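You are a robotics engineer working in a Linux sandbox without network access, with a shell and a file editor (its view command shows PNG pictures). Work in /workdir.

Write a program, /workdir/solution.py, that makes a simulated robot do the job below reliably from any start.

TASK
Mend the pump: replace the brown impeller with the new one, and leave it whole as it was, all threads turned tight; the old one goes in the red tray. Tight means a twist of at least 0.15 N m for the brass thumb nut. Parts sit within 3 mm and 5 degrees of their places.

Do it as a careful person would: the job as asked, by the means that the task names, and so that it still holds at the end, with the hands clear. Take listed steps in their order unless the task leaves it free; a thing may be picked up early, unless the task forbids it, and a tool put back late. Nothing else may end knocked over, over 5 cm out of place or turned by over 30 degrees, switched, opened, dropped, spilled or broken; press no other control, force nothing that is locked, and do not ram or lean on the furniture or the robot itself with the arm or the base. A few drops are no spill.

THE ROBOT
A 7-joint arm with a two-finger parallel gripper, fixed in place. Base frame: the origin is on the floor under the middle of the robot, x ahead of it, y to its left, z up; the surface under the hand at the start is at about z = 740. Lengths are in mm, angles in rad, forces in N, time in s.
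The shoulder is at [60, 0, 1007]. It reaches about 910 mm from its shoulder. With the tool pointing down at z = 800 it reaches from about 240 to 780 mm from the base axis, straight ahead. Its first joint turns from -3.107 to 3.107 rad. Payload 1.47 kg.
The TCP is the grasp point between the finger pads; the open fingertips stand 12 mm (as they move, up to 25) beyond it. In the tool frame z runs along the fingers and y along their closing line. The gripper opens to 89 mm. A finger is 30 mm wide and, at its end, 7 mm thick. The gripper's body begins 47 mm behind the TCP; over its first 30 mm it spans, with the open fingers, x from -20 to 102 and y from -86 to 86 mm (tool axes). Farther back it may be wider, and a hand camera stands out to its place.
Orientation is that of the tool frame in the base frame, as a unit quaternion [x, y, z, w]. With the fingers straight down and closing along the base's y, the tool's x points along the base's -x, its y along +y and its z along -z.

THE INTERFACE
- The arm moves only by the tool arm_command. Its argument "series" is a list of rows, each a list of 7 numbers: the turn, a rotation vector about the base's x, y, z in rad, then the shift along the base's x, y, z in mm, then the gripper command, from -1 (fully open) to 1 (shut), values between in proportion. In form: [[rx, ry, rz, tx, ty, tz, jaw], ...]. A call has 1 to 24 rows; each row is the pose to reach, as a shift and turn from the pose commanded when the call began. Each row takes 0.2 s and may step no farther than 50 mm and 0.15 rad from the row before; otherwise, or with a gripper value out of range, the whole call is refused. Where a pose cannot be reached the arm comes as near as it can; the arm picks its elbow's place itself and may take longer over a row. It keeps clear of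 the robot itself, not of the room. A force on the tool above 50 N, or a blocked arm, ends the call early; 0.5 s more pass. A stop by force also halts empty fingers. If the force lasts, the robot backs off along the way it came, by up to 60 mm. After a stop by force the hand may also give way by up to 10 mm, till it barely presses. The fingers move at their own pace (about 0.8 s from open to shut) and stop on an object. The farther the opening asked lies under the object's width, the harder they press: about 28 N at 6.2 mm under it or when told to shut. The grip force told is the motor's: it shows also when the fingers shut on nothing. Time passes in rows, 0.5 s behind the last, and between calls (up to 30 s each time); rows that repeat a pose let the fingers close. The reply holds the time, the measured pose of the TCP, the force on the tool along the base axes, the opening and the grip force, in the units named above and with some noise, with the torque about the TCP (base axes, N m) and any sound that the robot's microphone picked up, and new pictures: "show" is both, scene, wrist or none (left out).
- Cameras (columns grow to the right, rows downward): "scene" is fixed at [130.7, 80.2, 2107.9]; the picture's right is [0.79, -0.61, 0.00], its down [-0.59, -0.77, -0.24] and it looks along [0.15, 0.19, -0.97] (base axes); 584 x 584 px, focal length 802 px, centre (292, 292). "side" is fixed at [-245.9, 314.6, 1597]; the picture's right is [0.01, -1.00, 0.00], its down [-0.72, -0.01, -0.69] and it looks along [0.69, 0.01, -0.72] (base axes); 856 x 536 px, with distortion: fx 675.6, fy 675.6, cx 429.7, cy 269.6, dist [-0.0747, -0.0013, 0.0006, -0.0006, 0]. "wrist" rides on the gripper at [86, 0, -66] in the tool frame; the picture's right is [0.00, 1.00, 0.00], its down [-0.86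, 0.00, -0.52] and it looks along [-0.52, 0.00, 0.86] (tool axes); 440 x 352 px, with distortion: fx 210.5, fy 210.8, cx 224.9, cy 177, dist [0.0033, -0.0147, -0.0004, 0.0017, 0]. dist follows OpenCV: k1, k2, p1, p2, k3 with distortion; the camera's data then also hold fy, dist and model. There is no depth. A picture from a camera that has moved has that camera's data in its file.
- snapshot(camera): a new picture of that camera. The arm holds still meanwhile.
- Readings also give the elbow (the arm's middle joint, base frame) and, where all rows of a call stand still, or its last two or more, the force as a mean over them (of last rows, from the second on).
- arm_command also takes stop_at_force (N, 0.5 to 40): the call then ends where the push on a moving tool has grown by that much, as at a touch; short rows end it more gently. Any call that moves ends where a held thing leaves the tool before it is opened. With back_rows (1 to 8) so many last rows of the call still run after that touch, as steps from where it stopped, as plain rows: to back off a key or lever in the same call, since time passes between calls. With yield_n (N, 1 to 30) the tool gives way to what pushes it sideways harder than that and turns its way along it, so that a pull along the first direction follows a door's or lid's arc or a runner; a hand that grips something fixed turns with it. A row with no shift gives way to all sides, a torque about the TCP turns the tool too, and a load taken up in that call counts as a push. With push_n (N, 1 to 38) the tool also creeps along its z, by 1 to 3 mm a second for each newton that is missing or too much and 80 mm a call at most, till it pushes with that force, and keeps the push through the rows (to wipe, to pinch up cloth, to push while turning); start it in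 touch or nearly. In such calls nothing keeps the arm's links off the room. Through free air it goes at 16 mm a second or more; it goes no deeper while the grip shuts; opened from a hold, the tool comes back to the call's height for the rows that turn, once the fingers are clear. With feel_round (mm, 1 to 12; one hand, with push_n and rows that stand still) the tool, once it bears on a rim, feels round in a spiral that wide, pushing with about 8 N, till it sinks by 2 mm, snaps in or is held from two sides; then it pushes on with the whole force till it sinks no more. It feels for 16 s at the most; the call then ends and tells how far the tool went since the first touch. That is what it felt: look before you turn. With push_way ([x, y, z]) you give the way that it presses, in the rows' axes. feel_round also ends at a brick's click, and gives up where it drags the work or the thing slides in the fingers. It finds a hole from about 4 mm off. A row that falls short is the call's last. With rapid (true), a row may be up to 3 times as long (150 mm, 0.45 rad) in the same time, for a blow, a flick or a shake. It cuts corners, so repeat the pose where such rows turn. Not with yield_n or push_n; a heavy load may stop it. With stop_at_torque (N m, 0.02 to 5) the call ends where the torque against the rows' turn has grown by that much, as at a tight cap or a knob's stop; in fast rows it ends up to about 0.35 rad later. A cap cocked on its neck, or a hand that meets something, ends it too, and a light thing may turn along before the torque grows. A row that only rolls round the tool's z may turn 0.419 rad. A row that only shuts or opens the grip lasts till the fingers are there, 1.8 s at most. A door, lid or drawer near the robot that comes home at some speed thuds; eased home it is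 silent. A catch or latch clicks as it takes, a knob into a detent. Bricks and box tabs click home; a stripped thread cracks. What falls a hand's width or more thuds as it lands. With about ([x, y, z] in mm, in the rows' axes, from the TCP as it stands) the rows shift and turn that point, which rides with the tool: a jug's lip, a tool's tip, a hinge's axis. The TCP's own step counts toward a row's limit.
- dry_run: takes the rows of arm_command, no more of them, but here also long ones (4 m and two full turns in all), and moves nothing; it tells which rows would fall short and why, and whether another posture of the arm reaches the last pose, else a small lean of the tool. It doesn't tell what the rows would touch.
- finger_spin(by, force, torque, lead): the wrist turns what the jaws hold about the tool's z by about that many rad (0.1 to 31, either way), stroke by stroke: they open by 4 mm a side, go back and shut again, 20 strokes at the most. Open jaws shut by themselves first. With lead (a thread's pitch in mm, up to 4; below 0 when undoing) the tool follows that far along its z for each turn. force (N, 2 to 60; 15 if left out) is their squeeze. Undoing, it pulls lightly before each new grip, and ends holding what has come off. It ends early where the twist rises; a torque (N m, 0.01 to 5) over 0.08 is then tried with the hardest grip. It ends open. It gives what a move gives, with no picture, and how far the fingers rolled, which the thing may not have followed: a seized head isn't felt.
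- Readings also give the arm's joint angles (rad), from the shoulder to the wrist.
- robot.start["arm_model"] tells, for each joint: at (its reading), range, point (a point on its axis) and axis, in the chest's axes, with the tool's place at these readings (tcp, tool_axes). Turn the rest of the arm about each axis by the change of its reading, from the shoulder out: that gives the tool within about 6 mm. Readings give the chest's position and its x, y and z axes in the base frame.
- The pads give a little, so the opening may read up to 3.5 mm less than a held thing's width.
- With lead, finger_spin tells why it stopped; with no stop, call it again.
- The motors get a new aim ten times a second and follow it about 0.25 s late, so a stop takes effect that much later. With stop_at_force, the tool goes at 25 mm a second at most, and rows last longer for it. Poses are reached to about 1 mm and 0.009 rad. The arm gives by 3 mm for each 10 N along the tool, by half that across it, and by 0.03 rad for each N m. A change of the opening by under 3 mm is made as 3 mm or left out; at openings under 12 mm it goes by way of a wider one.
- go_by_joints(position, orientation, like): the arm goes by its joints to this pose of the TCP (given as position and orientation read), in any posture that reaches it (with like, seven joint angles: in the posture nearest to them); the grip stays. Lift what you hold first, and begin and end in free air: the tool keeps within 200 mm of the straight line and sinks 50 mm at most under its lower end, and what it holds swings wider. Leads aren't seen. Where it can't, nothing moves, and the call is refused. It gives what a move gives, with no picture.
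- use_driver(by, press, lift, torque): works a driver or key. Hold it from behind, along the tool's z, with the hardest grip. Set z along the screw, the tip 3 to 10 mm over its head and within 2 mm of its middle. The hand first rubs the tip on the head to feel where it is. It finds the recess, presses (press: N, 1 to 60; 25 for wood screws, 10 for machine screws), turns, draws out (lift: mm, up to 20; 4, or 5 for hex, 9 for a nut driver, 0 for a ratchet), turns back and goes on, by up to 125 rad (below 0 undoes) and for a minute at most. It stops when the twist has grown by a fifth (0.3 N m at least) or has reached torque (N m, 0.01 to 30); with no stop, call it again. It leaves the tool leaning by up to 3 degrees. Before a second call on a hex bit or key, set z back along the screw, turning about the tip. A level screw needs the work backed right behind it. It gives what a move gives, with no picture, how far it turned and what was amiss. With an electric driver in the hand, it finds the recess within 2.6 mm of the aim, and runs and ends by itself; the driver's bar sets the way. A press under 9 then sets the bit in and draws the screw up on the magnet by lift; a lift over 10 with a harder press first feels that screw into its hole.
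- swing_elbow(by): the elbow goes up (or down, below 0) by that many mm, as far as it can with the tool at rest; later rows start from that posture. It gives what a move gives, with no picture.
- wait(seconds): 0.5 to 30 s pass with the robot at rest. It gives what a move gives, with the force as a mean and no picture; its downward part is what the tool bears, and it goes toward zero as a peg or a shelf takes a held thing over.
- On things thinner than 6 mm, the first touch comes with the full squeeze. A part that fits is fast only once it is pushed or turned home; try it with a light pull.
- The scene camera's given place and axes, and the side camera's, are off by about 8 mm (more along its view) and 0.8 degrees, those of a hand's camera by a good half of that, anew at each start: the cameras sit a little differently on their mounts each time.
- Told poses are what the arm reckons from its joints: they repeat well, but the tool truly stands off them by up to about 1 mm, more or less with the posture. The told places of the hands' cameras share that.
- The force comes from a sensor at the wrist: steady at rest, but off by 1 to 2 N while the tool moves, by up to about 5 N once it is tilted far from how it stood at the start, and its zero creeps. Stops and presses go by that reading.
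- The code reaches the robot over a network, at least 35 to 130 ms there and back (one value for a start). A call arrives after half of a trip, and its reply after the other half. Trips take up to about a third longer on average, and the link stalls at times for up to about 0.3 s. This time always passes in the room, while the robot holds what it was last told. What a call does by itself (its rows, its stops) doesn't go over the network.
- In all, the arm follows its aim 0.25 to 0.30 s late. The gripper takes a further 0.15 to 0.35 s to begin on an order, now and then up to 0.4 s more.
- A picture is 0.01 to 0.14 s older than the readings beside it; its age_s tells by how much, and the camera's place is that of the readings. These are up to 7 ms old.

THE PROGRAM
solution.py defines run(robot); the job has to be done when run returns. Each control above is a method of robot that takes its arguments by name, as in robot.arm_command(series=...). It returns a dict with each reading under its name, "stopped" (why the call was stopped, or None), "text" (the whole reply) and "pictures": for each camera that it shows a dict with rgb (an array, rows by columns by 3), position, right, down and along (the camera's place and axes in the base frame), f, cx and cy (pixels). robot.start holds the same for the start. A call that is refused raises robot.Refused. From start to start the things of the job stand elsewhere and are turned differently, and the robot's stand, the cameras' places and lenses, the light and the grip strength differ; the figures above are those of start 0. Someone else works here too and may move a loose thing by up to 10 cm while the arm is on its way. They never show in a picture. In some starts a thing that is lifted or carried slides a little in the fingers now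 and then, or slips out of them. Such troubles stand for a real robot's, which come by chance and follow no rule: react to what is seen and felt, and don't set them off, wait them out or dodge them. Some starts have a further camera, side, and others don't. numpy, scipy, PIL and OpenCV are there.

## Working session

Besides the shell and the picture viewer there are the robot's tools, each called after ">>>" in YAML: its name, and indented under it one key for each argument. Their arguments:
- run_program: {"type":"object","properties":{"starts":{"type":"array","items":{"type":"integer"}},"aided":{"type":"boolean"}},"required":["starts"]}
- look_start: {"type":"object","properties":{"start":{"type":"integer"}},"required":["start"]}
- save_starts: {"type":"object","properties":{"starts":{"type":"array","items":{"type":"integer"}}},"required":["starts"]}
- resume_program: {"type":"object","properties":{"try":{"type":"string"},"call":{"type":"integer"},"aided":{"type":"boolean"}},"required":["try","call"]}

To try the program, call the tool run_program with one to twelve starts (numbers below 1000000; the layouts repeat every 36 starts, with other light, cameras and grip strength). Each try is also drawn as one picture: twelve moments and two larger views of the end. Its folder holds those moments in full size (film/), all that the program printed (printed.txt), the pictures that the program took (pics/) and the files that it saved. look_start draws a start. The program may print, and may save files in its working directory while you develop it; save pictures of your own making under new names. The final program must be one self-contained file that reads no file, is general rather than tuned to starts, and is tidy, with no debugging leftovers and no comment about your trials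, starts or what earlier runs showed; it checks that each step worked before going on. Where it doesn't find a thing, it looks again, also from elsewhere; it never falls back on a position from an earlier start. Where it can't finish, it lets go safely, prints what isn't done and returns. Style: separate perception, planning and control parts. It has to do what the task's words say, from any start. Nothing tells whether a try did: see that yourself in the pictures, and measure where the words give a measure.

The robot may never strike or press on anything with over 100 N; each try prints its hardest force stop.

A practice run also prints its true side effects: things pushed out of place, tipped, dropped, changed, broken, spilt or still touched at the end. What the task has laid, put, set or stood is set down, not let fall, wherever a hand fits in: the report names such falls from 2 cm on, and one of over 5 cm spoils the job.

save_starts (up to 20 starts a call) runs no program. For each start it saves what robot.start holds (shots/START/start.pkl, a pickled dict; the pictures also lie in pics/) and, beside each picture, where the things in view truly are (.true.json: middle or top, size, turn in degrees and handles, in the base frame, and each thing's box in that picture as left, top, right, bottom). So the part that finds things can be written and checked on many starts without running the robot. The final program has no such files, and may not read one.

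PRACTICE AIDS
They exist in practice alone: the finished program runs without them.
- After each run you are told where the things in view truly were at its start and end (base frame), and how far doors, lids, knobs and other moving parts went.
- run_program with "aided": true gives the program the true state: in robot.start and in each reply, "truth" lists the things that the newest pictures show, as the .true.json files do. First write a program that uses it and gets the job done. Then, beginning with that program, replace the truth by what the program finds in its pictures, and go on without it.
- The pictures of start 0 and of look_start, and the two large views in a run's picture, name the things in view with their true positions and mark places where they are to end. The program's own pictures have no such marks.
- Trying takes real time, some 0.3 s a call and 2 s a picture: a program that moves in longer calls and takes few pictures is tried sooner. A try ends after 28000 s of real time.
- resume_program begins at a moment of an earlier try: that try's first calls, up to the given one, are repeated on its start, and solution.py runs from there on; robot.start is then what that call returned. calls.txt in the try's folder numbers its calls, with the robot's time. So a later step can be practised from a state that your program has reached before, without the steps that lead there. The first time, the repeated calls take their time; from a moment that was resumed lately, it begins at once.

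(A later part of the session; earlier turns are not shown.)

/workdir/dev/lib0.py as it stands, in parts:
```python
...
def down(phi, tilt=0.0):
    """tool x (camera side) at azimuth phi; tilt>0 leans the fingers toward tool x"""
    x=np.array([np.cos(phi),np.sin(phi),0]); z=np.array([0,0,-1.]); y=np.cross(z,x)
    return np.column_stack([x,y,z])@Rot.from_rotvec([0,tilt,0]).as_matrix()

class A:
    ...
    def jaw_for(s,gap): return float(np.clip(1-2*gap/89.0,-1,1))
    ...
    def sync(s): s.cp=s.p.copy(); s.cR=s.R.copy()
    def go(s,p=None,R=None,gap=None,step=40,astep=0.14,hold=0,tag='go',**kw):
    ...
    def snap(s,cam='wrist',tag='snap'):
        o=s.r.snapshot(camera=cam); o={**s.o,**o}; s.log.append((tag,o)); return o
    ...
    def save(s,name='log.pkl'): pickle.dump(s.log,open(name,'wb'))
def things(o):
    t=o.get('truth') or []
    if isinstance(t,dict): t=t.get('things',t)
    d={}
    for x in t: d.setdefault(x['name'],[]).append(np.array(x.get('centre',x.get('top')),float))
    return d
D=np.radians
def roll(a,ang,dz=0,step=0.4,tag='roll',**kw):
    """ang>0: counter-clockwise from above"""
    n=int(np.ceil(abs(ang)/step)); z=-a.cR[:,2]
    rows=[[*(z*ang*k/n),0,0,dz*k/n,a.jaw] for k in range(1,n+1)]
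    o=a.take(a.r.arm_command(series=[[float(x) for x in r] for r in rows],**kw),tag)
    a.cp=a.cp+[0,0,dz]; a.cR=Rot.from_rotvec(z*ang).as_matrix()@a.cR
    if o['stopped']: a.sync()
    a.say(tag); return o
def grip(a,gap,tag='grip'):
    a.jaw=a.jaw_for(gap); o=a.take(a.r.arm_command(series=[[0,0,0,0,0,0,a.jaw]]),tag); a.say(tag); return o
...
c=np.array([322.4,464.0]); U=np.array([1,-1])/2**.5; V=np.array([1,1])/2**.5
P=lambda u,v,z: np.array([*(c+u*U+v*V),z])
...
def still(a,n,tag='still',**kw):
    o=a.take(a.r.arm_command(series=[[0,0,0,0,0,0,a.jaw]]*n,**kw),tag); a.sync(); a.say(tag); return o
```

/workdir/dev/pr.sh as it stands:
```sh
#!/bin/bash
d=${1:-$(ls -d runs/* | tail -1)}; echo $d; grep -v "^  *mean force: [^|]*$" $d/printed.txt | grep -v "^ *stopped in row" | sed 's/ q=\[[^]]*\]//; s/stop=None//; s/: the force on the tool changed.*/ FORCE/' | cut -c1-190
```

>>> resume_program:
  try: "012_start5"
  call: 246
  aided: true

```text
start 5: the program ran to its end; ended at 519 s after 12 calls; force stops 0; side effects: pump new is still touched; picture: runs/013_start5/film.png
truly, at the start (base frame, mm): grey pump cover middle [322.0, 463.0, 878.0], turned -45.0 degrees; new impeller middle [390.0, 263.0, 761.0], turned 144.0 degrees; brass thumb nut middle [282.0, 503.0, 878.0], turned -45.0 degrees; brass thumb nut middle [361.0, 424.0, 878.0], turned -45.0 degrees; black strainer middle [322.0, 463.0, 887.0], turned -45.0 degrees; pump scrap top [491.0, 378.0, 750.0], turned -45.0 degrees; blue cooler pump middle [328.0, 470.0, 814.0], turned -45.0 degrees; grey tray middle [350.0, 435.0, 747.0], turned -45.0 degrees; red tray middle [491.0, 378.0, 755.0], turned -45.0 degrees; pump leaflet middle [596.0, 641.0, 873.0], turned -43.0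 degrees
truly, at the end (base frame, mm): grey pump cover middle [257.0, 601.0, 762.0], turned 45.0 degrees; new impeller middle [321.0, 458.0, 866.0], turned 146.0 degrees; brass thumb nut middle [249.0, 391.0, 753.0], turned -110.0 degrees; brass thumb nut middle [292.0, 348.0, 753.0], turned -138.0 degrees; black strainer middle [182.0, 522.0, 762.0], turned -45.0 degrees; brown impeller middle [494.0, 380.0, 765.0], turned -43.0 degrees; pump scrap top [491.0, 379.0, 750.0], turned -45.0 degrees; blue cooler pump middle [327.0, 465.0, 814.0], turned -44.0 degrees; grey tray middle [350.0, 435.0, 747.0], turned -45.0 degrees; red tray middle [491.0, 379.0, 755.0], turned -45.0 degrees; pump leaflet middle [596.0, 641.0, 873.0], turned -43.0 degrees
grip: t=490.2 p=[323.9 465.4 892.9] phi=45.0 z=[3.69 1.53] F=[0.0, 0.0, -0.1] T=[-0.02, 0.02, 0.0] gap=15.7 ff=27.8 q=[0.916, 0.291, 0.154, 1.895, -0.058, 0.956, 0.309] stop=None
      mean force: [-0.05, 0.04, 0.08]
push10: t=493.8 p=[324.3 465.7 892.7] phi=45.0 z=[9.55 8.29] F=[-0.4, -0.6, 9.8] T=[-0.08, 0.04, -0.01] gap=15.7 ff=27.2 q=[0.915, 0.29, 0.154, 1.901, -0.058, 0.944, 0.311] stop=None
      mean force: [-0.69, -1.13, 9.2]
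push15: t=497.3 p=[324.3 465.8 892.6] phi=45.0 z=[11.4   9.05] F=[-0.4, -1.0, 14.8] T=[-0.02, 0.02, 0.0] gap=15.7 ff=27.7 q=[0.916, 0.29, 0.154, 1.902, -0.061, 0.942, 0.312] stop=None
      mean force: [-0.68, -1.37, 14.42]
push20: t=500.9 p=[324.4 465.7 892.5] phi=45.1 z=[14.33 12.45] F=[-1.0, -0.4, 20.2] T=[-0.04, 0.03, -0.01] gap=15.7 ff=27.4 q=[0.915, 0.286, 0.155, 1.908, -0.061, 0.935, 0.311] stop=None
      mean force: [-1.06, -1.55, 19.53]
push25: t=504.5 p=[324.3 466.  888.4] phi=44.9 z=[15.43 15.03] F=[-1.1, -1.7, 23.8] T=[-0.05, 0.0, -0.07] gap=15.7 ff=28.3 q=[0.915, 0.29, 0.155, 1.916, -0.063, 0.92, 0.318] stop=None
      mean force: [-1.04, -1.78, 23.34] | heard: snap
push30: t=508.1 p=[324.5 466.  886.3] phi=44.9 z=[18.36 18.41] F=[-1.3, -1.8, 30.9] T=[-0.16, 0.02, -0.06] gap=15.7 ff=27.9 q=[0.915, 0.29, 0.155, 1.923, -0.066, 0.908, 0.318] stop=None
      mean force: [-1.26, -1.75, 29.07]
push38: t=511.6 p=[324.5 466.  886.2] phi=44.9 z=[22.37 24.4 ] F=[-1.5, -1.5, 38.9] T=[-0.24, 0.07, -0.07] gap=15.7 ff=28.0 q=[0.913, 0.286, 0.155, 1.93, -0.066, 0.899, 0.319] stop=None
      mean force: [-1.36, -1.6, 37.27]
push1: t=515.2 p=[321.1 459.6 886.4] phi=44.9 z=[7.39 3.06] F=[1.1, 3.0, 1.8] T=[0.16, -0.09, -0.03] gap=15.7 ff=28.1 q=[0.908, 0.278, 0.159, 1.934, -0.061, 0.929, 0.314] stop=None
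      mean force: [2.03, 4.21, 4.91]
pull: t=516.4 p=[321.1 459.6 886.4] phi=44.9 z=[5.55 2.29] F=[1.5, 3.7, 0.2] T=[0.17, -0.1, -0.03] gap=15.7 ff=27.7 q=[0.908, 0.278, 0.159, 1.934, -0.061, 0.929, 0.314] stop=None
      mean force: [1.44, 3.73, 0.15]
pull: t=517.5 p=[321.  459.3 886.4] phi=44.9 z=[5.55 2.29] F=[1.7, 4.1, -1.3] T=[0.16, -0.11, -0.03] gap=15.7 ff=27.4 q=[0.908, 0.278, 0.161, 1.934, -0.061, 0.93, 0.314] stop=None
      mean force: [1.71, 4.13, -1.4]
pull: t=518.7 p=[320.5 458.6 886.6] phi=44.9 z=[ 7.07 -1.4 ] F=[1.5, 3.7, -2.5] T=[0.15, -0.1, -0.03] gap=15.7 ff=28.0 q=[0.908, 0.276, 0.161, 1.936, -0.061, 0.932, 0.314] stop=None
      mean force: [1.52, 3.72, -2.54]
```

```bash
cd /workdir; cat runs/012_start5/calls.txt | sed -n '203,240p' | tr '\n' ';'; cat > dev/e10.py <<'E'
def run(robot):
    a=A(robot); a.jaw=1; c[:]=[324.32,465.9]
    for off in ((1.5,0),(0,-2),(-1,1)):
        t=time.time()
        a.go(P(*off,916),down(D(45)))
        a.go(a.cp-[0,0,8],step=1.5,stop_at_force=2,tag='down')
        still(a,5,'feel',push_n=8,feel_round=4); print(time.time()-t)
        a.go(a.cp+[0,0,916-a.p[2]],step=5,tag='up')
    a.go(P(0,0,940)); a.snap()
    a.save()
E
cat dev/lib0.py dev/e10.py > solution.py
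```

```text
203 437.0 s arm_command;204 438.4 s arm_command;205 438.4 s snapshot;206 439.8 s arm_command;207 441.6 s arm_command;208 441.6 s snapshot;209 443.2 s arm_command;210 444.7 s arm_command;211 445.5 s arm_command;212 446.3 s arm_command;213 448.1 s arm_command;214 449.2 s wait;215 450.1 s arm_command;216 451.1 s arm_command;217 451.8 s arm_command;218 452.6 s arm_command;219 453.5 s arm_command;220 455.5 s arm_command;221 456.5 s wait;222 457.5 s arm_command;223 458.3 s arm_command;224 459.0 s arm_command;225 459.8 s arm_command;226 460.6 s arm_command;227 462.4 s arm_command;228 463.4 s wait;229 464.4 s arm_command;230 465.2 s arm_command;231 466.0 s arm_command;232 468.1 s arm_command;233 469.1 s wait;234 470.1 s arm_command;235 470.9 s arm_command;236 471.6 s arm_command;237 472.4 s arm_command;238 473.2 s arm_command;239 475.0 s arm_command;240 476.0 s wait;
```

>>> resume_program:
  try: "012_start5"
  call: 208
  aided: true

```text
start 5: the program ran to its end; ended at 465 s after 14 calls; force stops 0; side effects: pump new is still touched; picture: runs/014_start5/film.png
truly, at the start (base frame, mm): grey pump cover middle [322.0, 463.0, 878.0], turned -45.0 degrees; new impeller middle [390.0, 263.0, 761.0], turned 144.0 degrees; brass thumb nut middle [282.0, 503.0, 878.0], turned -45.0 degrees; brass thumb nut middle [361.0, 424.0, 878.0], turned -45.0 degrees; black strainer middle [322.0, 463.0, 887.0], turned -45.0 degrees; pump scrap top [491.0, 378.0, 750.0], turned -45.0 degrees; blue cooler pump middle [328.0, 470.0, 814.0], turned -45.0 degrees; grey tray middle [350.0, 435.0, 747.0], turned -45.0 degrees; red tray middle [491.0, 378.0, 755.0], turned -45.0 degrees; pump leaflet middle [596.0, 641.0, 873.0], turned -43.0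 degrees
truly, at the end (base frame, mm): grey pump cover middle [257.0, 601.0, 762.0], turned 45.0 degrees; new impeller middle [325.0, 466.0, 915.0], turned 148.0 degrees; brass thumb nut middle [249.0, 391.0, 753.0], turned -110.0 degrees; brass thumb nut middle [292.0, 348.0, 753.0], turned -138.0 degrees; black strainer middle [182.0, 522.0, 762.0], turned -45.0 degrees; brown impeller middle [494.0, 380.0, 765.0], turned -43.0 degrees; pump scrap top [491.0, 379.0, 750.0], turned -45.0 degrees; blue cooler pump middle [331.0, 473.0, 814.0], turned -45.0 degrees; grey tray middle [350.0, 435.0, 747.0], turned -45.0 degrees; red tray middle [491.0, 379.0, 755.0], turned -45.0 degrees; pump leaflet middle [596.0, 641.0, 873.0], turned -43.0 degrees
nged by as much as was asked; the commanded pose now lies on the row's line, as far along as the tool got
      stopped in row 6: the force on the tool changed by as much as was asked; the commanded pose now lies on the row's line, as far along as the tool got
feel: t=455.2 p=[324.1 465.9 892.8] phi=45.0 z=[-3.69 -1.53] F=[0.1, -0.1, 1.1] T=[-0.01, 0.01, -0.01] gap=15.7 ff=27.7 q=[0.92, 0.297, 0.147, 1.887, -0.049, 0.965, 0.3] stop=stopped in row 5: it sank and bears again, or is held from two sides; the commanded pose is now the measured one
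      mean force: [0.45, -0.05, 3.39] | the tool went since the first touch: [0.4, 0.6, -16.1] | stopped in row 5: it sank and bears again, or is held from two sides; the commanded pose is now the measured one
8.845632076263428
up: t=456.8 p=[324.8 466.4 915.7] phi=45.0 z=[-1.85 -0.77] F=[-0.2, 0.0, -0.2] T=[0.0, -0.02, -0.01] gap=15.7 ff=27.4 q=[0.916, 0.271, 0.15, 1.852, -0.044, 1.023, 0.297] stop=None
go: t=457.6 p=[324.6 467.3 915.5] phi=45.2 z=[ 7.08 -1.39] F=[-0.2, -0.1, 0.0] T=[0.0, -0.02, -0.01] gap=15.7 ff=26.8 q=[0.922, 0.271, 0.15, 1.855, -0.054, 1.018, 0.305] stop=None
down: t=459.3 p=[324.7 467.6 910.3] phi=45.2 z=[ 7.08 -1.39] F=[-0.3, -0.3, 0.1] T=[-0.03, -0.01, -0.01] gap=15.7 ff=28.2 q=[0.92, 0.278, 0.15, 1.861, -0.054, 1.005, 0.307] stop=stopped in row 6: the force on the tool changed by as much as was asked; the commanded pose now lies on the row's line, as far along as the tool got
      stopped in row 6: the force on the tool changed by as much as was asked; the commanded pose now lies on the row's line, as far along as the tool got
feel: t=462.9 p=[324.3 466.3 892.7] phi=45.2 z=[11.39  9.07] F=[0.1, -0.4, 1.0] T=[0.01, -0.01, -0.01] gap=15.7 ff=27.1 q=[0.916, 0.288, 0.152, 1.904, -0.059, 0.941, 0.309] stop=stopped in row 5: it sank and bears again, or is held from two sides; the commanded pose is now the measured one
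      mean force: [-0.85, -2.23, 4.29] | the tool went since the first touch: [-0.5, -1.3, -17.6] | stopped in row 5: it sank and bears again, or is held from two sides; the commanded pose is now the measured one
10.079331874847412
up: t=464.5 p=[324.4 466.1 916. ] phi=45.0 z=[ 8.79 10.13] F=[-0.2, -0.1, -0.1] T=[0.01, -0.03, -0.02] gap=15.7 ff=27.8 q=[0.913, 0.26, 0.157, 1.871, -0.052, 1.0, 0.304] stop=None
go: t=465.3 p=[324.4 465.6 939.5] phi=45.0 z=[ 8.79 10.13] F=[0.0, -0.4, -0.5] T=[0.04, 0.0, -0.01] gap=15.7 ff=27.1 q=[0.909, 0.234, 0.161, 1.834, -0.047, 1.063, 0.3] stop=None
```

```bash
cd /workdir; cat > dev/e11.py <<'E'
def run(robot):
    a=A(robot); a.jaw=a.jaw_for(16)
    s=np.array([283.0,503.6,0])
    a.go(s+[0,0,915],step=5)
    for off in ((0,0),(1.5,0),(-1,-1),(0,2)):
        a.go(s+[*off,914])
        a.go(a.cp-[0,0,14],step=1.5,stop_at_force=2,tag='down')
        still(a,5,'feel',push_n=5,feel_round=3)
        if off==(0,2): break
        a.go(a.cp+[0,0,914-a.p[2]],step=5,tag='up')
    a.snap()
    roll(a,-5.0,dz=0,tag='first',push_n=3); a.sync()
    a.go(a.cp+[0,0,2],hold=2,tag='pull'); a.go(a.cp-[0,0,2])
    for k in range(9):
        grip(a,33); roll(a,5.0,tag='back'); grip(a,16)
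        roll(a,-5.0,dz=-5/6.283,stop_at_torque=0.08,step=0.3)
        if a.o['stopped']: break
    still(a,3); grip(a,33); still(a,3)
    a.go(R=down(D(90))); grip(a,0); still(a,3)
    for k in range(12):
        roll(a,-0.05,tag='tight'); still(a,3)
        if abs(a.o['wrist_torque'][2])>0.3: break
    a.snap()
    a.save()
E
cat dev/lib0.py dev/e11.py > solution.py
```

```text
(no output)
```

>>> resume_program:
  try: "009_start5"
  call: 98
  aided: true

```text
start 5: the program ran to its end; ended at 496 s after 71 calls; force stops 0; side effects: pump nut0 is still touched; picture: runs/015_start5/film.png
truly, at the start (base frame, mm): grey pump cover middle [322.0, 463.0, 878.0], turned -45.0 degrees; new impeller middle [390.0, 263.0, 761.0], turned 144.0 degrees; brass thumb nut middle [282.0, 503.0, 878.0], turned -45.0 degrees; brass thumb nut middle [361.0, 424.0, 878.0], turned -45.0 degrees; black strainer middle [322.0, 463.0, 887.0], turned -45.0 degrees; pump scrap top [491.0, 378.0, 750.0], turned -45.0 degrees; blue cooler pump middle [328.0, 470.0, 814.0], turned -45.0 degrees; grey tray middle [350.0, 435.0, 747.0], turned -45.0 degrees; red tray middle [491.0, 378.0, 755.0], turned -45.0 degrees; pump leaflet middle [596.0, 641.0, 873.0], turned -43.0 degrees
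truly, at the end (base frame, mm): grey pump cover middle [317.0, 456.0, 878.0], turned -46.0 degrees; new impeller middle [391.0, 263.0, 761.0], turned 144.0 degrees; brass thumb nut middle [280.0, 496.0, 880.0], turned -122.0 degrees; brass thumb nut middle [292.0, 348.0, 753.0], turned -138.0 degrees; black strainer middle [182.0, 522.0, 762.0], turned -45.0 degrees; brown impeller middle [318.0, 456.0, 866.0], turned -47.0 degrees; pump scrap top [492.0, 378.0, 750.0], turned -45.0 degrees; blue cooler pump middle [325.0, 462.0, 814.0], turned -47.0 degrees; grey tray middle [351.0, 435.0, 747.0], turned -45.0 degrees; red tray middle [492.0, 378.0, 755.0], turned -45.0 degrees; pump leaflet middle [596.0, 641.0, 873.0], turned -43.0 degrees
66, 0.99, 0.003] stop=None
      mean force: [0.04, -0.03, 0.06]
tight: t=484.8 p=[278.7 495.5 896. ] phi=70.0 z=[-4.42 -0.66] F=[-0.2, 0.1, -0.1] T=[-0.01, -0.03, 0.01] gap=22.9 ff=28.1 q=[0.763, 0.337, 0.435, 1.854, -0.164, 0.988, 0.045] stop=None
still: t=486.0 p=[278.7 495.5 896. ] phi=70.0 z=[-4.42 -0.66] F=[-0.3, 0.0, -0.1] T=[-0.01, -0.04, 0.01] gap=22.9 ff=27.8 q=[0.763, 0.337, 0.435, 1.854, -0.164, 0.988, 0.045] stop=None
      mean force: [-0.28, 0.07, -0.11]
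tight: t=486.8 p=[278.6 495.5 896. ] phi=66.9 z=[-4.44 -0.54] F=[-0.5, 0.2, -0.2] T=[-0.01, -0.01, 0.01] gap=22.9 ff=27.5 q=[0.77, 0.335, 0.428, 1.854, -0.161, 0.988, 0.096] stop=None
still: t=487.9 p=[278.6 495.5 896. ] phi=66.9 z=[-4.44 -0.54] F=[-0.4, 0.0, -0.1] T=[0.0, -0.02, -0.02] gap=22.9 ff=27.9 q=[0.77, 0.335, 0.428, 1.854, -0.161, 0.988, 0.096] stop=None
      mean force: [-0.45, 0.09, -0.18]
tight: t=488.7 p=[278.6 495.5 896. ] phi=64.2 z=[-4.45 -0.43] F=[-0.3, 0.3, 0.1] T=[-0.01, 0.01, 0.02] gap=22.9 ff=27.8 q=[0.775, 0.335, 0.421, 1.854, -0.157, 0.988, 0.143] stop=None
still: t=489.9 p=[278.6 495.5 896. ] phi=64.2 z=[-4.45 -0.43] F=[-0.2, 0.2, 0.0] T=[-0.01, 0.0, 0.01] gap=22.9 ff=27.6 q=[0.775, 0.335, 0.421, 1.854, -0.157, 0.988, 0.143] stop=None
      mean force: [-0.3, 0.18, 0.03]
tight: t=490.6 p=[278.6 495.5 896. ] phi=61.1 z=[-4.46 -0.31] F=[-0.1, 0.1, 0.1] T=[-0.02, -0.01, 0.0] gap=22.9 ff=27.6 q=[0.782, 0.333, 0.414, 1.854, -0.155, 0.988, 0.195] stop=None
still: t=491.8 p=[278.6 495.5 896. ] phi=61.1 z=[-4.46 -0.31] F=[-0.4, 0.1, -0.1] T=[-0.02, -0.04, -0.02] gap=22.9 ff=27.5 q=[0.782, 0.333, 0.414, 1.854, -0.155, 0.988, 0.195] stop=None
      mean force: [-0.27, 0.08, -0.03]
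tight: t=492.6 p=[278.6 495.5 896. ] phi=58.6 z=[-4.47 -0.21] F=[0.0, -0.1, -0.1] T=[0.0, -0.02, 0.01] gap=22.9 ff=27.7 q=[0.787, 0.333, 0.408, 1.855, -0.152, 0.986, 0.236] stop=None
still: t=493.8 p=[278.6 495.5 896. ] phi=58.6 z=[-4.47 -0.21] F=[-0.2, -0.1, -0.1] T=[0.01, -0.03, 0.01] gap=22.9 ff=28.1 q=[0.787, 0.333, 0.408, 1.854, -0.152, 0.986, 0.236] stop=None
      mean force: [-0.16, -0.08, -0.06]
tight: t=494.5 p=[278.6 495.5 896. ] phi=55.8 z=[-2.7   0.83] F=[-0.1, 0.0, 0.1] T=[0.0, -0.01, 0.0] gap=22.9 ff=27.8 q=[0.792, 0.332, 0.401, 1.855, -0.15, 0.986, 0.284] stop=None
still: t=495.7 p=[278.6 495.5 896. ] phi=55.8 z=[-2.7   0.83] F=[-0.1, -0.1, 0.0] T=[0.0, -0.01, -0.02] gap=22.9 ff=27.6 q=[0.792, 0.332, 0.401, 1.855, -0.15, 0.986, 0.284] stop=None
      mean force: [-0.2, -0.06, -0.06]
```

```bash
cd /workdir; dev/pr.sh | grep -v '^go:\|^grip\|^back' | sed 's/z=\[[^]]*\] //'
```

```text
runs/015_start5
down: t=326.1 p=[283.3 503.8 907.6] phi=-155.6 F=[-0.1, -0.3, -0.4] T=[0.03, 0.0, 0.0] gap=22.9 ff=21.5 stop=stopped in row 7 FORCE
feel: t=343.5 p=[280.2 503.7 903.7] phi=-156.2 F=[1.7, -5.9, 6.5] T=[-0.02, -0.09, 0.01] gap=22.3 ff=20.5 
      mean force: [-0.4, -0.43, 4.59] | the tool went since the first touch: [-3.0, -0.1, -0.9]
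up: t=344.7 p=[276.6 504.6 904.9] phi=-156.1 F=[0.0, -0.5, -12.3] T=[0.06, 0.02, -0.01] gap=22.3 ff=20.4 
down: t=346.9 p=[280.4 507.  904.3] phi=-156.0 F=[-2.1, 1.9, -6.9] T=[-0.02, 0.0, -0.03] gap=22.3 ff=21.2 stop=stopped in row 4 FORCE
feel: t=364.1 p=[277.  507.5 903.5] phi=-155.8 F=[-3.3, 3.2, 2.3] T=[0.07, 0.08, -0.03] gap=22.3 ff=20.5 
      mean force: [-0.93, 0.12, 4.59] | the tool went since the first touch: [-3.4, 0.0, -0.5]
up: t=365.2 p=[278.9 502.5 904.7] phi=-155.3 F=[-0.5, 0.1, -11.1] T=[0.08, 0.06, 0.01] gap=22.0 ff=20.6 
down: t=367.4 p=[283.9 498.5 904. ] phi=-155.3 F=[-1.8, -0.8, -2.0] T=[-0.11, -0.08, -0.02] gap=22.0 ff=20.4 stop=stopped in row 4 FORCE
feel: t=384.6 p=[280.4 495.8 903.4] phi=-154.8 F=[0.5, 4.9, 4.2] T=[0.06, 0.02, -0.03] gap=22.0 ff=17.1 
      mean force: [-0.73, 0.25, 4.52] | the tool went since the first touch: [-3.4, -2.7, -0.6]
up: t=385.7 p=[279.4 491.2 904.1] phi=-155.4 F=[0.3, -1.0, -12.0] T=[0.12, 0.09, -0.04] gap=22.0 ff=16.7 
down: t=387.3 p=[281.3 503.2 914.4] phi=-155.3 F=[0.0, -0.3, -0.4] T=[0.03, 0.02, -0.01] gap=22.0 ff=16.7 stop=stopped in row 1 FORCE
feel: t=405.5 p=[277.8 499.1 902.6] phi=-156.5 F=[-1.6, 4.7, 3.3] T=[0.06, 0.03, 0.01] gap=22.0 ff=16.2 
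      mean force: [-0.46, -0.11, 4.25] | the tool went since the first touch: [-3.8, -2.9, -0.8]
first: t=409.0 p=[277.4 498.2 901.4] phi=-82.1 F=[-1.4, 4.7, 1.3] T=[0.1, 0.07, 0.01] gap=22.0 ff=16.5 
pull: t=410.2 p=[277.4 497.8 901.4] phi=-82.3 F=[-1.6, 3.2, -0.7] T=[0.15, -0.01, 0.0] gap=22.0 ff=16.4 
roll: t=421.1 p=[278.3 496.6 898.4] phi=-82.5 F=[-2.2, 1.8, -0.2] T=[0.02, 0.06, 0.01] gap=22.9 ff=21.8 
roll: t=433.5 p=[278.6 496.4 897.5] phi=-82.5 F=[-1.7, 2.2, -0.2] T=[0.1, 0.06, -0.02] gap=22.3 ff=16.6 
roll: t=444.6 p=[278.6 495.7 896.9] phi=-82.1 F=[-0.6, -0.3, 0.0] T=[0.01, -0.03, -0.03] gap=22.9 ff=20.8 
roll: t=456.5 p=[278.5 496.1 896.3] phi=-82.5 F=[-0.7, -0.2, -0.1] T=[-0.01, -0.01, -0.01] gap=22.3 ff=17.1 
roll: t=464.1 p=[279.  495.4 896.1] phi=156.8 F=[0.0, -0.6, 0.6] T=[-0.02, 0.01, -0.03] gap=22.9 ff=21.9 stop=stopped in row 4: the torque grew by the amount asked; the comma
still: t=465.3 p=[278.9 495.4 896.1] phi=156.9 F=[-0.1, -0.3, 0.3] T=[-0.01, -0.04, -0.02] gap=22.9 ff=22.3 
still: t=467.6 p=[278.9 495.4 896.1] phi=156.9 F=[-0.3, 0.0, -0.1] T=[-0.01, -0.04, -0.01] gap=32.8 ff=0.0 
still: t=472.4 p=[278.8 495.5 896.1] phi=89.8 F=[-1.0, 0.3, 0.0] T=[0.0, 0.01, -0.01] gap=22.9 ff=27.8 
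tight: t=473.1 p=[278.7 495.5 896.1] phi=87.0 F=[-0.3, 0.1, -0.1] T=[-0.01, 0.0, 0.01] gap=22.9 ff=28.0 
still: t=474.3 p=[278.7 495.5 896.1] phi=87.0 F=[-0.2, 0.0, -0.1] T=[0.0, 0.0, 0.0] gap=22.9 ff=27.1 
tight: t=475.1 p=[278.7 495.5 896.1] phi=84.2 F=[0.0, -0.2, -0.1] T=[0.03, -0.01, 0.0] gap=22.9 ff=27.4 
still: t=476.3 p=[278.7 495.5 896.1] phi=84.2 F=[-0.1, -0.2, -0.2] T=[0.02, -0.01, -0.01] gap=22.9 ff=27.5 
tight: t=477.0 p=[278.7 495.5 896.1] phi=81.2 F=[-0.3, 0.1, -0.1] T=[-0.01, -0.02, 0.0] gap=22.9 ff=27.7 
still: t=478.2 p=[278.7 495.5 896.1] phi=81.2 F=[-0.3, -0.1, -0.1] T=[0.01, -0.02, -0.01] gap=22.9 ff=27.7 
tight: t=479.0 p=[278.7 495.5 896.1] phi=78.7 F=[-0.4, 0.1, -0.1] T=[-0.01, -0.02, 0.0] gap=22.9 ff=28.0 
still: t=480.1 p=[278.7 495.5 896.1] phi=78.7 F=[-0.5, 0.0, 0.0] T=[0.01, -0.04, -0.01] gap=22.9 ff=27.8 
tight: t=480.9 p=[278.7 495.5 896. ] phi=75.8 F=[-0.1, 0.0, 0.0] T=[0.01, 0.0, 0.01] gap=22.9 ff=28.0 
still: t=482.1 p=[278.7 495.5 896. ] phi=75.8 F=[-0.3, 0.0, -0.1] T=[0.0, -0.02, -0.01] gap=22.9 ff=28.4 
tight: t=482.9 p=[278.7 495.5 896. ] phi=72.5 F=[0.2, -0.1, 0.1] T=[0.0, 0.0, 0.0] gap=22.9 ff=27.8 
still: t=484.0 p=[278.7 495.5 896. ] phi=72.5 F=[-0.1, 0.0, 0.1] T=[-0.02, -0.02, -0.01] gap=22.9 ff=28.4 
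tight: t=484.8 p=[278.7 495.5 896. ] phi=70.0 F=[-0.2, 0.1, -0.1] T=[-0.01, -0.03, 0.01] gap=22.9 ff=28.1 
still: t=486.0 p=[278.7 495.5 896. ] phi=70.0 F=[-0.3, 0.0, -0.1] T=[-0.01, -0.04, 0.01] gap=22.9 ff=27.8 
tight: t=486.8 p=[278.6 495.5 896. ] phi=66.9 F=[-0.5, 0.2, -0.2] T=[-0.01, -0.01, 0.01] gap=22.9 ff=27.5 
still: t=487.9 p=[278.6 495.5 896. ] phi=66.9 F=[-0.4, 0.0, -0.1] T=[0.0, -0.02, -0.02] gap=22.9 ff=27.9 
tight: t=488.7 p=[278.6 495.5 896. ] phi=64.2 F=[-0.3, 0.3, 0.1] T=[-0.01, 0.01, 0.02] gap=22.9 ff=27.8 
still: t=489.9 p=[278.6 495.5 896. ] phi=64.2 F=[-0.2, 0.2, 0.0] T=[-0.01, 0.0, 0.01] gap=22.9 ff=27.6 
tight: t=490.6 p=[278.6 495.5 896. ] phi=61.1 F=[-0.1, 0.1, 0.1] T=[-0.02, -0.01, 0.0] gap=22.9 ff=27.6 
still: t=491.8 p=[278.6 495.5 896. ] phi=61.1 F=[-0.4, 0.1, -0.1] T=[-0.02, -0.04, -0.02] gap=22.9 ff=27.5 
tight: t=492.6 p=[278.6 495.5 896. ] phi=58.6 F=[0.0, -0.1, -0.1] T=[0.0, -0.02, 0.01] gap=22.9 ff=27.7 
still: t=493.8 p=[278.6 495.5 896. ] phi=58.6 F=[-0.2, -0.1, -0.1] T=[0.01, -0.03, 0.01] gap=22.9 ff=28.1 
tight: t=494.5 p=[278.6 495.5 896. ] phi=55.8 F=[-0.1, 0.0, 0.1] T=[0.0, -0.01, 0.0] gap=22.9 ff=27.8 
still: t=495.7 p=[278.6 495.5 896. ] phi=55.8 F=[-0.1, -0.1, 0.0] T=[0.0, -0.01, -0.02] gap=22.9 ff=27.6 
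```

View /workdir/runs/015_start5/film.png

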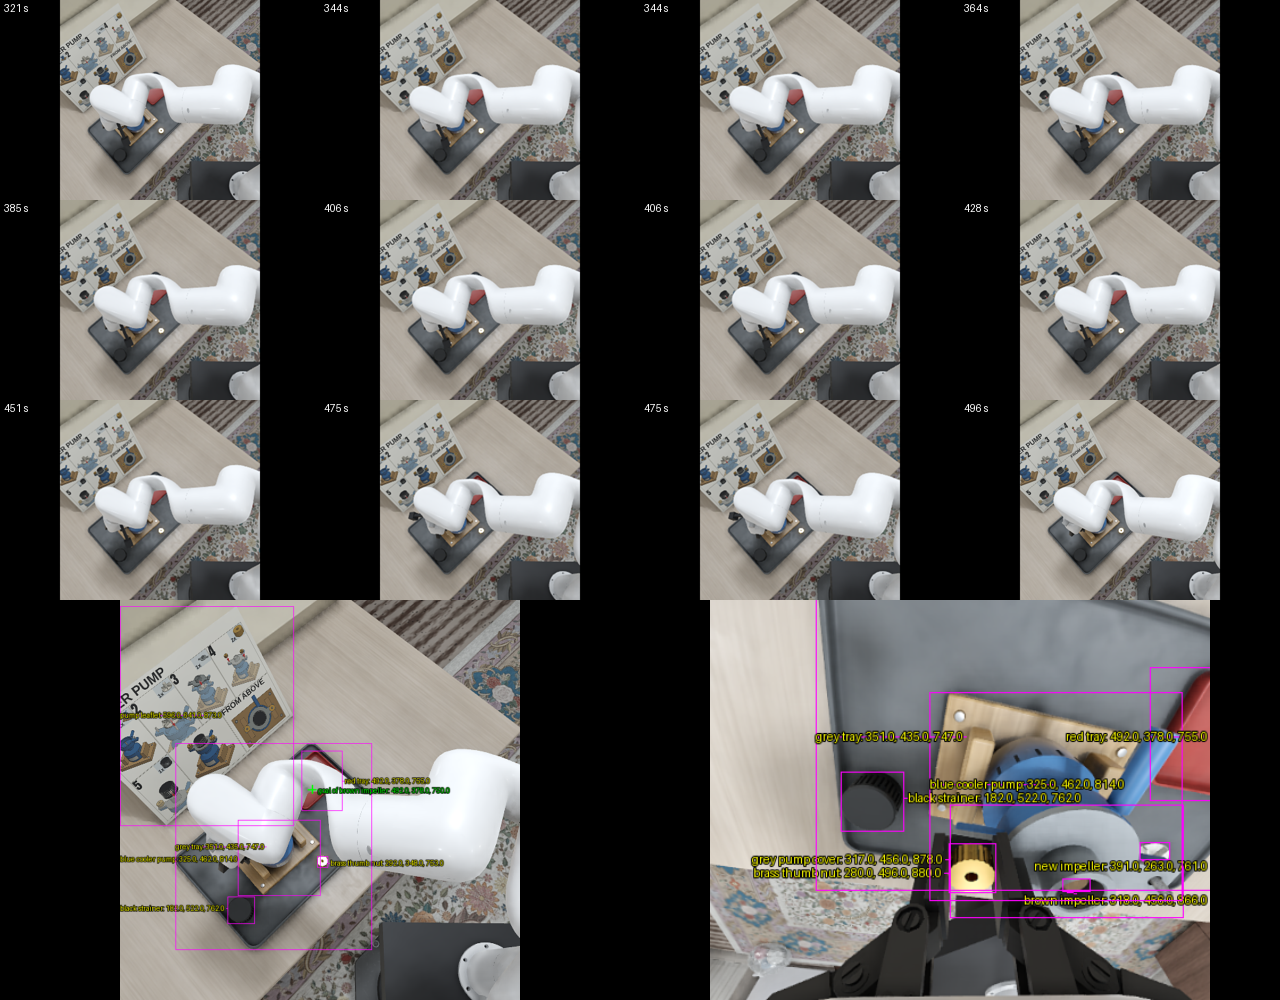

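```bash
cd /workdir; cat > dev/e12.py <<'E'
def run(robot):
    a=A(robot)
    T=things(robot.start); cc=T['grey pump cover'][0]; c[:]=cc[:2]
    a.go(P(0,-150,1000),down(D(45)))
    for z in (790,900,915,950):
        rows=[[0,0,0,*(np.array([60+r*np.cos(1.1),r*np.sin(1.1),z])-a.cp),-1] for r in range(670,740,4)]
        o=robot.dry_run(series=[[float(x) for x in r] for r in rows]); print(z,o['text'][:700])
    # pictures of the hand from the side camera
    for g,phi in ((89,45),(89,135),(23,135),(23,45),(52,135)):
        a.go(P(200,-100,850),down(D(phi)),gap=g,hold=4); a.snap('side'); a.snap('scene')
    a.go(P(200,-100,950),gap=89)
    for phi in (135,45,-45,-100):
        e=np.array([np.cos(D(phi)),np.sin(D(phi)),0])
        a.go(P(0,-15,950),down(D(phi))); a.snap()
    a.save()
E
cat dev/lib0.py dev/e12.py > solution.py
```

```text
(no output)
```

>>> run_program:
  starts: [30,14]
  aided: true

```text
start 30: the program ran to its end; ended at 37 s after 29 calls; force stops 0; side effects: none; picture: runs/016_start30/film.png
truly, at the start (base frame, mm): grey pump cover middle [392.0, 605.0, 878.0], turned -45.0 degrees; new impeller middle [257.0, 661.0, 761.0], turned 139.0 degrees; brass thumb nut middle [353.0, 644.0, 878.0], turned -45.0 degrees; brass thumb nut middle [432.0, 565.0, 878.0], turned -45.0 degrees; black strainer middle [392.0, 605.0, 887.0], turned -45.0 degrees; pump scrap top [562.0, 520.0, 750.0], turned -45.0 degrees; blue cooler pump middle [399.0, 611.0, 814.0], turned -45.0 degrees; grey tray middle [421.0, 576.0, 747.0], turned -45.0 degrees
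truly, at the end (base frame, mm): grey pump cover middle [392.0, 605.0, 878.0], turned -45.0 degrees; new impeller middle [257.0, 661.0, 761.0], turned 139.0 degrees; brass thumb nut middle [353.0, 644.0, 878.0], turned -45.0 degrees; brass thumb nut middle [432.0, 565.0, 878.0], turned -45.0 degrees; black strainer middle [392.0, 605.0, 887.0], turned -45.0 degrees; pump scrap top [562.0, 520.0, 750.0], turned -45.0 degrees; blue cooler pump middle [399.0, 611.0, 814.0], turned -45.0 degrees; grey tray middle [421.0, 576.0, 747.0], turned -45.0 degrees; red tray middle [562.0, 520.0, 755.0], turned -45.0 degrees; pump leaflet middle [673.0, 794.0, 873.0], turned -45.0 degrees
; it does with the tool turned by [0.524, 0.0, 0.0] rad about the base axes)
915 would fall short: row 11, 12, 13, 14, 15, 16, 17, 18 (row 11: the arm is stretched; short by 4.0 mm and 0.0 rad; no clear posture reaches the last pose from here; it does with the tool turned by [0.524, 0.0, 0.0] rad about the base axes)
950 would fall short: row 9, 10, 11, 12, 13, 14, 15, 16, 17, 18 (row 9: the arm is stretched; short by 5.0 mm and 0.0 rad; no clear posture reaches the last pose from here; it does with the tool turned by [0.524, 0.0, 0.0] rad about the base axes)
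go: t=7.6 p=[462.4 393.3 850. ] phi=44.9 z=[-2.93 -3.38] F=[0.1, 0.1, 0.1] T=[-0.02, 0.01, 0.0] gap=88.8 ff=0.0 q=[0.892, 0.442, -0.134, 1.806, 0.073, 0.904, -0.059] stop=None
      mean force: [0.29, 0.02, -0.05]
go: t=11.8 p=[462.3 393.2 849.9] phi=135.0 z=[0. 0.] F=[-0.1, 0.1, 0.1] T=[-0.02, -0.01, 0.0] gap=88.8 ff=0.1 q=[0.677, 0.436, 0.108, 1.813, -0.059, 0.895, -1.541] stop=None
      mean force: [-0.11, 0.09, 0.0]
go: t=14.6 p=[462.3 393.2 849.9] phi=135.0 z=[0. 0.] F=[-0.1, 0.0, 0.0] T=[0.0, -0.01, 0.0] gap=23.1 ff=0.0 q=[0.677, 0.436, 0.108, 1.813, -0.059, 0.895, -1.541] stop=None
      mean force: [-0.06, 0.02, 0.0]
go: t=18.7 p=[462.4 393.2 850.1] phi=45.0 z=[-1.53  3.69] F=[0.1, 0.0, 0.1] T=[-0.01, 0.0, 0.0] gap=23.1 ff=0.1 q=[0.874, 0.436, -0.115, 1.813, 0.066, 0.894, -0.058] stop=None
      mean force: [-0.03, 0.02, 0.13]
go: t=22.9 p=[462.4 393.  850.2] phi=135.0 z=[0. 0.] F=[-0.1, 0.0, 0.0] T=[-0.01, -0.02, -0.01] gap=52.5 ff=0.1 q=[0.661, 0.436, 0.126, 1.812, -0.068, 0.897, -1.536] stop=None
      mean force: [-0.09, -0.02, 0.04]
go: t=24.5 p=[462.4 392.8 950.2] phi=134.9 z=[0. 0.] F=[0.0, 0.0, -0.3] T=[-0.01, 0.0, 0.0] gap=88.8 ff=0.0 q=[0.646, 0.325, 0.148, 1.676, -0.052, 1.145, -1.546] stop=None
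go: t=27.2 p=[382.3 594.6 950.5] phi=134.9 z=[0. 0.] F=[-0.1, -0.1, 0.1] T=[0.0, -0.01, 0.01] gap=88.8 ff=0.1 q=[0.99, 0.826, 0.173, 0.89, -0.129, 1.435, -1.229] stop=None
go: t=31.2 p=[381.2 594.3 950.8] phi=45.0 z=[-0.77  1.85] F=[0.1, -0.2, 0.0] T=[0.03, 0.02, 0.0] gap=88.8 ff=0.1 q=[1.101, 0.817, -0.054, 0.895, 0.042, 1.429, 0.272] stop=None
go: t=34.5 p=[381.  594.6 950. ] phi=-45.0 z=[-0.77 -1.85] F=[0.2, -0.2, 0.0] T=[0.02, 0.03, 0.0] gap=88.8 ff=0.0 q=[1.211, 0.836, -0.281, 0.887, 0.209, 1.443, 1.78] stop=None
go: t=36.8 p=[380.5 595.2 951. ] phi=-100.0 z=[0.25 2.82] F=[0.0, -0.1, 0.2] T=[0.02, 0.0, 0.0] gap=88.8 ff=0.0 q=[1.297, 0.86, -0.469, 0.883, 0.354, 1.461, 2.683] stop=None

start 14: the program ran to its end; ended at 34 s after 29 calls; force stops 0; side effects: none; picture: runs/016_start14/film.png
truly, at the start (base frame, mm): grey pump cover middle [392.0, 605.0, 878.0], turned -45.0 degrees; new impeller middle [503.0, 426.0, 761.0], turned 121.0 degrees; brass thumb nut middle [353.0, 644.0, 878.0], turned -45.0 degrees; brass thumb nut middle [432.0, 565.0, 878.0], turned -45.0 degrees; black strainer middle [392.0, 605.0, 887.0], turned -45.0 degrees; pump scrap top [562.0, 520.0, 750.0], turned -45.0 degrees
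truly, at the end (base frame, mm): grey pump cover middle [392.0, 605.0, 878.0], turned -45.0 degrees; new impeller middle [503.0, 426.0, 761.0], turned 121.0 degrees; brass thumb nut middle [353.0, 644.0, 878.0], turned -45.0 degrees; brass thumb nut middle [432.0, 565.0, 878.0], turned -45.0 degrees; black strainer middle [392.0, 605.0, 887.0], turned -45.0 degrees; pump scrap top [562.0, 520.0, 750.0], turned -45.0 degrees; blue cooler pump middle [399.0, 611.0, 814.0], turned -45.0 degrees; grey tray middle [421.0, 576.0, 747.0], turned -45.0 degrees; red tray middle [562.0, 520.0, 755.0], turned -45.0 degrees; pump leaflet middle [634.0, 782.0, 873.0], turned -51.0 degrees
 rad about the base axes)
915 would fall short: row 11, 12, 13, 14, 15, 16, 17, 18 (row 11: the arm is stretched; short by 4.0 mm and 0.0 rad; no clear posture reaches the last pose from here; it does with the tool turned by [0.524, 0.0, 0.0] rad about the base axes)
950 would fall short: row 9, 10, 11, 12, 13, 14, 15, 16, 17, 18 (row 9: the arm is stretched; short by 5.0 mm and 0.0 rad; no clear posture reaches the last pose from here; it does with the tool turned by [0.524, 0.0, 0.0] rad about the base axes)
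go: t=7.2 p=[462.5 392.6 850. ] phi=44.8 z=[-1.09 -2.61] F=[-0.2, 0.2, -0.1] T=[-0.03, -0.03, -0.01] gap=88.8 ff=0.1 q=[0.894, 0.438, -0.138, 1.813, 0.073, 0.897, -0.058] stop=None
      mean force: [0.2, 0.05, 0.03]
go: t=11.2 p=[462.2 392.8 850. ] phi=135.0 z=[ 3.69 -1.53] F=[-0.2, 0.1, 0.1] T=[-0.02, -0.02, 0.0] gap=88.8 ff=0.1 q=[0.679, 0.435, 0.106, 1.817, -0.061, 0.894, -1.541] stop=None
      mean force: [-0.08, 0.1, 0.22]
go: t=13.8 p=[462.2 392.7 850. ] phi=135.0 z=[ 3.69 -1.53] F=[-0.1, 0.1, 0.2] T=[-0.01, -0.02, -0.01] gap=23.3 ff=0.2 q=[0.679, 0.435, 0.106, 1.817, -0.061, 0.894, -1.541] stop=None
      mean force: [-0.03, 0.06, 0.23]
go: t=17.8 p=[462.6 392.8 849.9] phi=44.9 z=[-1.85 -0.76] F=[-0.2, 0.0, 0.0] T=[0.0, -0.03, -0.01] gap=23.3 ff=0.0 q=[0.876, 0.438, -0.117, 1.812, 0.065, 0.897, -0.054] stop=None
      mean force: [-0.06, 0.08, 0.08]
go: t=21.8 p=[462.8 392.7 850.4] phi=135.0 z=[ 3.69 -1.53] F=[-0.3, 0.1, 0.2] T=[-0.01, -0.05, -0.02] gap=52.5 ff=0.1 q=[0.661, 0.435, 0.127, 1.815, -0.072, 0.894, -1.534] stop=None
      mean force: [-0.24, -0.04, 0.25]
go: t=23.2 p=[462.9 392.6 950.7] phi=135.0 z=[4.46 0.32] F=[0.0, -0.2, 0.2] T=[0.02, 0.0, -0.01] gap=88.8 ff=0.0 q=[0.644, 0.323, 0.15, 1.679, -0.056, 1.141, -1.546] stop=None
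go: t=25.1 p=[381.2 594.2 949.9] phi=134.8 z=[ 5.54 -2.31] F=[0.0, 0.2, 0.2] T=[-0.03, 0.0, -0.02] gap=88.8 ff=0.0 q=[0.99, 0.822, 0.178, 0.897, -0.138, 1.431, -1.222] stop=None
go: t=28.2 p=[381.2 593.7 949.6] phi=44.7 z=[-1.09 -2.61] F=[0.1, -0.1, 0.1] T=[0.01, 0.02, -0.01] gap=88.8 ff=0.0 q=[1.1, 0.822, -0.049, 0.892, 0.037, 1.433, 0.281] stop=None
go: t=31.4 p=[381.  594.4 950.6] phi=-45.3 z=[-0.31  4.46] F=[-0.3, 0.2, 0.5] T=[-0.03, -0.04, -0.01] gap=88.8 ff=0.1 q=[1.21, 0.827, -0.276, 0.901, 0.208, 1.433, 1.782] stop=None
go: t=33.5 p=[381.1 594.2 950.6] phi=-100.0 z=[-1.29  1.53] F=[-0.3, 0.0, 0.3] T=[-0.01, -0.04, -0.01] gap=88.8 ff=0.0 q=[1.297, 0.855, -0.468, 0.894, 0.353, 1.456, 2.681] stop=None
```

```bash
cd /workdir; d=$(ls -d runs/* | tail -1); head -c 3500 $d/printed.txt; ls -l --time-style=full-iso runs/01[67]*/calls.txt runs/01[67]*/solution.py
```

```text
go: t=4.2 p=[ 285.5  499.1 1000.4] phi=44.8 z=[-2.94 -3.37] F=[0.0, 0.2, 0.1] T=[-0.03, 0.0, 0.01] gap=88.8 ff=0.1 q=[1.134, 0.248, 0.014, 1.632, -0.002, 1.265, 0.365] stop=None
790 would fall short: row 16, 17, 18 (row 16: the arm is stretched; short by 6.0 mm and 0.0 rad; no clear posture reaches the last pose from here; it does with the tool turned by [0.524, 0.0, 0.0] rad about the base axes)
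900 would fall short: row 12, 13, 14, 15, 16, 17, 18 (row 12: the arm is stretched; short by 5.0 mm and 0.0 rad; no clear posture reaches the last pose from here; it does with the tool turned by [0.524, 0.0, 0.0] rad about the base axes)
915 would fall short: row 11, 12, 13, 14, 15, 16, 17, 18 (row 11: the arm is stretched; short by 4.0 mm and 0.0 rad; no clear posture reaches the last pose from here; it does with the tool turned by [0.524, 0.0, 0.0] rad about the base axes)
950 would fall short: row 9, 10, 11, 12, 13, 14, 15, 16, 17, 18 (row 9: the arm is stretched; short by 5.0 mm and 0.0 rad; no clear posture reaches the last pose from here; it does with the tool turned by [0.524, 0.0, 0.0] rad about the base axes)
go: t=7.6 p=[462.4 393.3 850. ] phi=44.9 z=[-2.93 -3.38] F=[0.1, 0.1, 0.1] T=[-0.02, 0.01, 0.0] gap=88.8 ff=0.0 q=[0.892, 0.442, -0.134, 1.806, 0.073, 0.904, -0.059] stop=None
      mean force: [0.29, 0.02, -0.05]
go: t=11.8 p=[462.3 393.2 849.9] phi=135.0 z=[0. 0.] F=[-0.1, 0.1, 0.1] T=[-0.02, -0.01, 0.0] gap=88.8 ff=0.1 q=[0.677, 0.436, 0.108, 1.813, -0.059, 0.895, -1.541] stop=None
      mean force: [-0.11, 0.09, 0.0]
go: t=14.6 p=[462.3 393.2 849.9] phi=135.0 z=[0. 0.] F=[-0.1, 0.0, 0.0] T=[0.0, -0.01, 0.0] gap=23.1 ff=0.0 q=[0.677, 0.436, 0.108, 1.813, -0.059, 0.895, -1.541] stop=None
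      mean force: [-0.06, 0.02, 0.0]
go: t=18.7 p=[462.4 393.2 850.1] phi=45.0 z=[-1.53  3.69] F=[0.1, 0.0, 0.1] T=[-0.01, 0.0, 0.0] gap=23.1 ff=0.1 q=[0.874, 0.436, -0.115, 1.813, 0.066, 0.894, -0.058] stop=None
      mean force: [-0.03, 0.02, 0.13]
go: t=22.9 p=[462.4 393.  850.2] phi=135.0 z=[0. 0.] F=[-0.1, 0.0, 0.0] T=[-0.01, -0.02, -0.01] gap=52.5 ff=0.1 q=[0.661, 0.436, 0.126, 1.812, -0.068, 0.897, -1.536] stop=None
      mean force: [-0.09, -0.02, 0.04]
go: t=24.5 p=[462.4 392.8 950.2] phi=134.9 z=[0. 0.] F=[0.0, 0.0, -0.3] T=[-0.01, 0.0, 0.0] gap=88.8 ff=0.0 q=[0.646, 0.325, 0.148, 1.676, -0.052, 1.145, -1.546] stop=None
go: t=27.2 p=[382.3 594.6 950.5] phi=134.9 z=[0. 0.] F=[-0.1, -0.1, 0.1] T=[0.0, -0.01, 0.01] gap=88.8 ff=0.1 q=[0.99, 0.826, 0.173, 0.89, -0.129, 1.435, -1.229] stop=None
go: t=31.2 p=[381.2 594.3 950.8] phi=45.0 z=[-0.77  1.85] F=[0.1, -0.2, 0.0] T=[0.03, 0.02, 0.0] gap=88.8 ff=0.1 q=[1.101, 0.817, -0.054, 0.895, 0.042, 1.429, 0.272] stop=None
go: t=34.5 p=[381.  594.6 950. ] phi=-45.0 z=[-0.77 -1.85] F=[0.2, -0.2, 0.0] T=[0.02, 0.03, 0.0] gap=88.8 ff=0.0 q=[1.211, 0.836, -0.281, 0.887, 0.209, 1.443, 1.78] stop=None
go: t=36.8 p=[380.5 595.2 951. ] phi=-100.0 z=[0.25 2.82] F=[0.0, -0.1, 0.2] T=[0.02, 0.0, 0.0] gap=88.8 ff=0.0 q=[1.297, 0.86, -0.469, 0.883, 0.354, 1.461, 2.683] stop=None
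-rw-r--r-- 1 agent agent  563 1970-01-01 00:00:00.000000000 +0000 runs/016_start14/calls.txt
-rw-r--r-- 1 agent agent 4881 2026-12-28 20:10:42.446960419 +0000 runs/016_start14/solution.py
-rw-r--r-- 1 agent agent  563 1970-01-01 00:00:00.000000000 +0000 runs/016_start30/calls.txt
-rw-r--r-- 1 agent agent 4881 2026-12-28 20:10:42.317755547 +0000 runs/016_start30/solution.py
```

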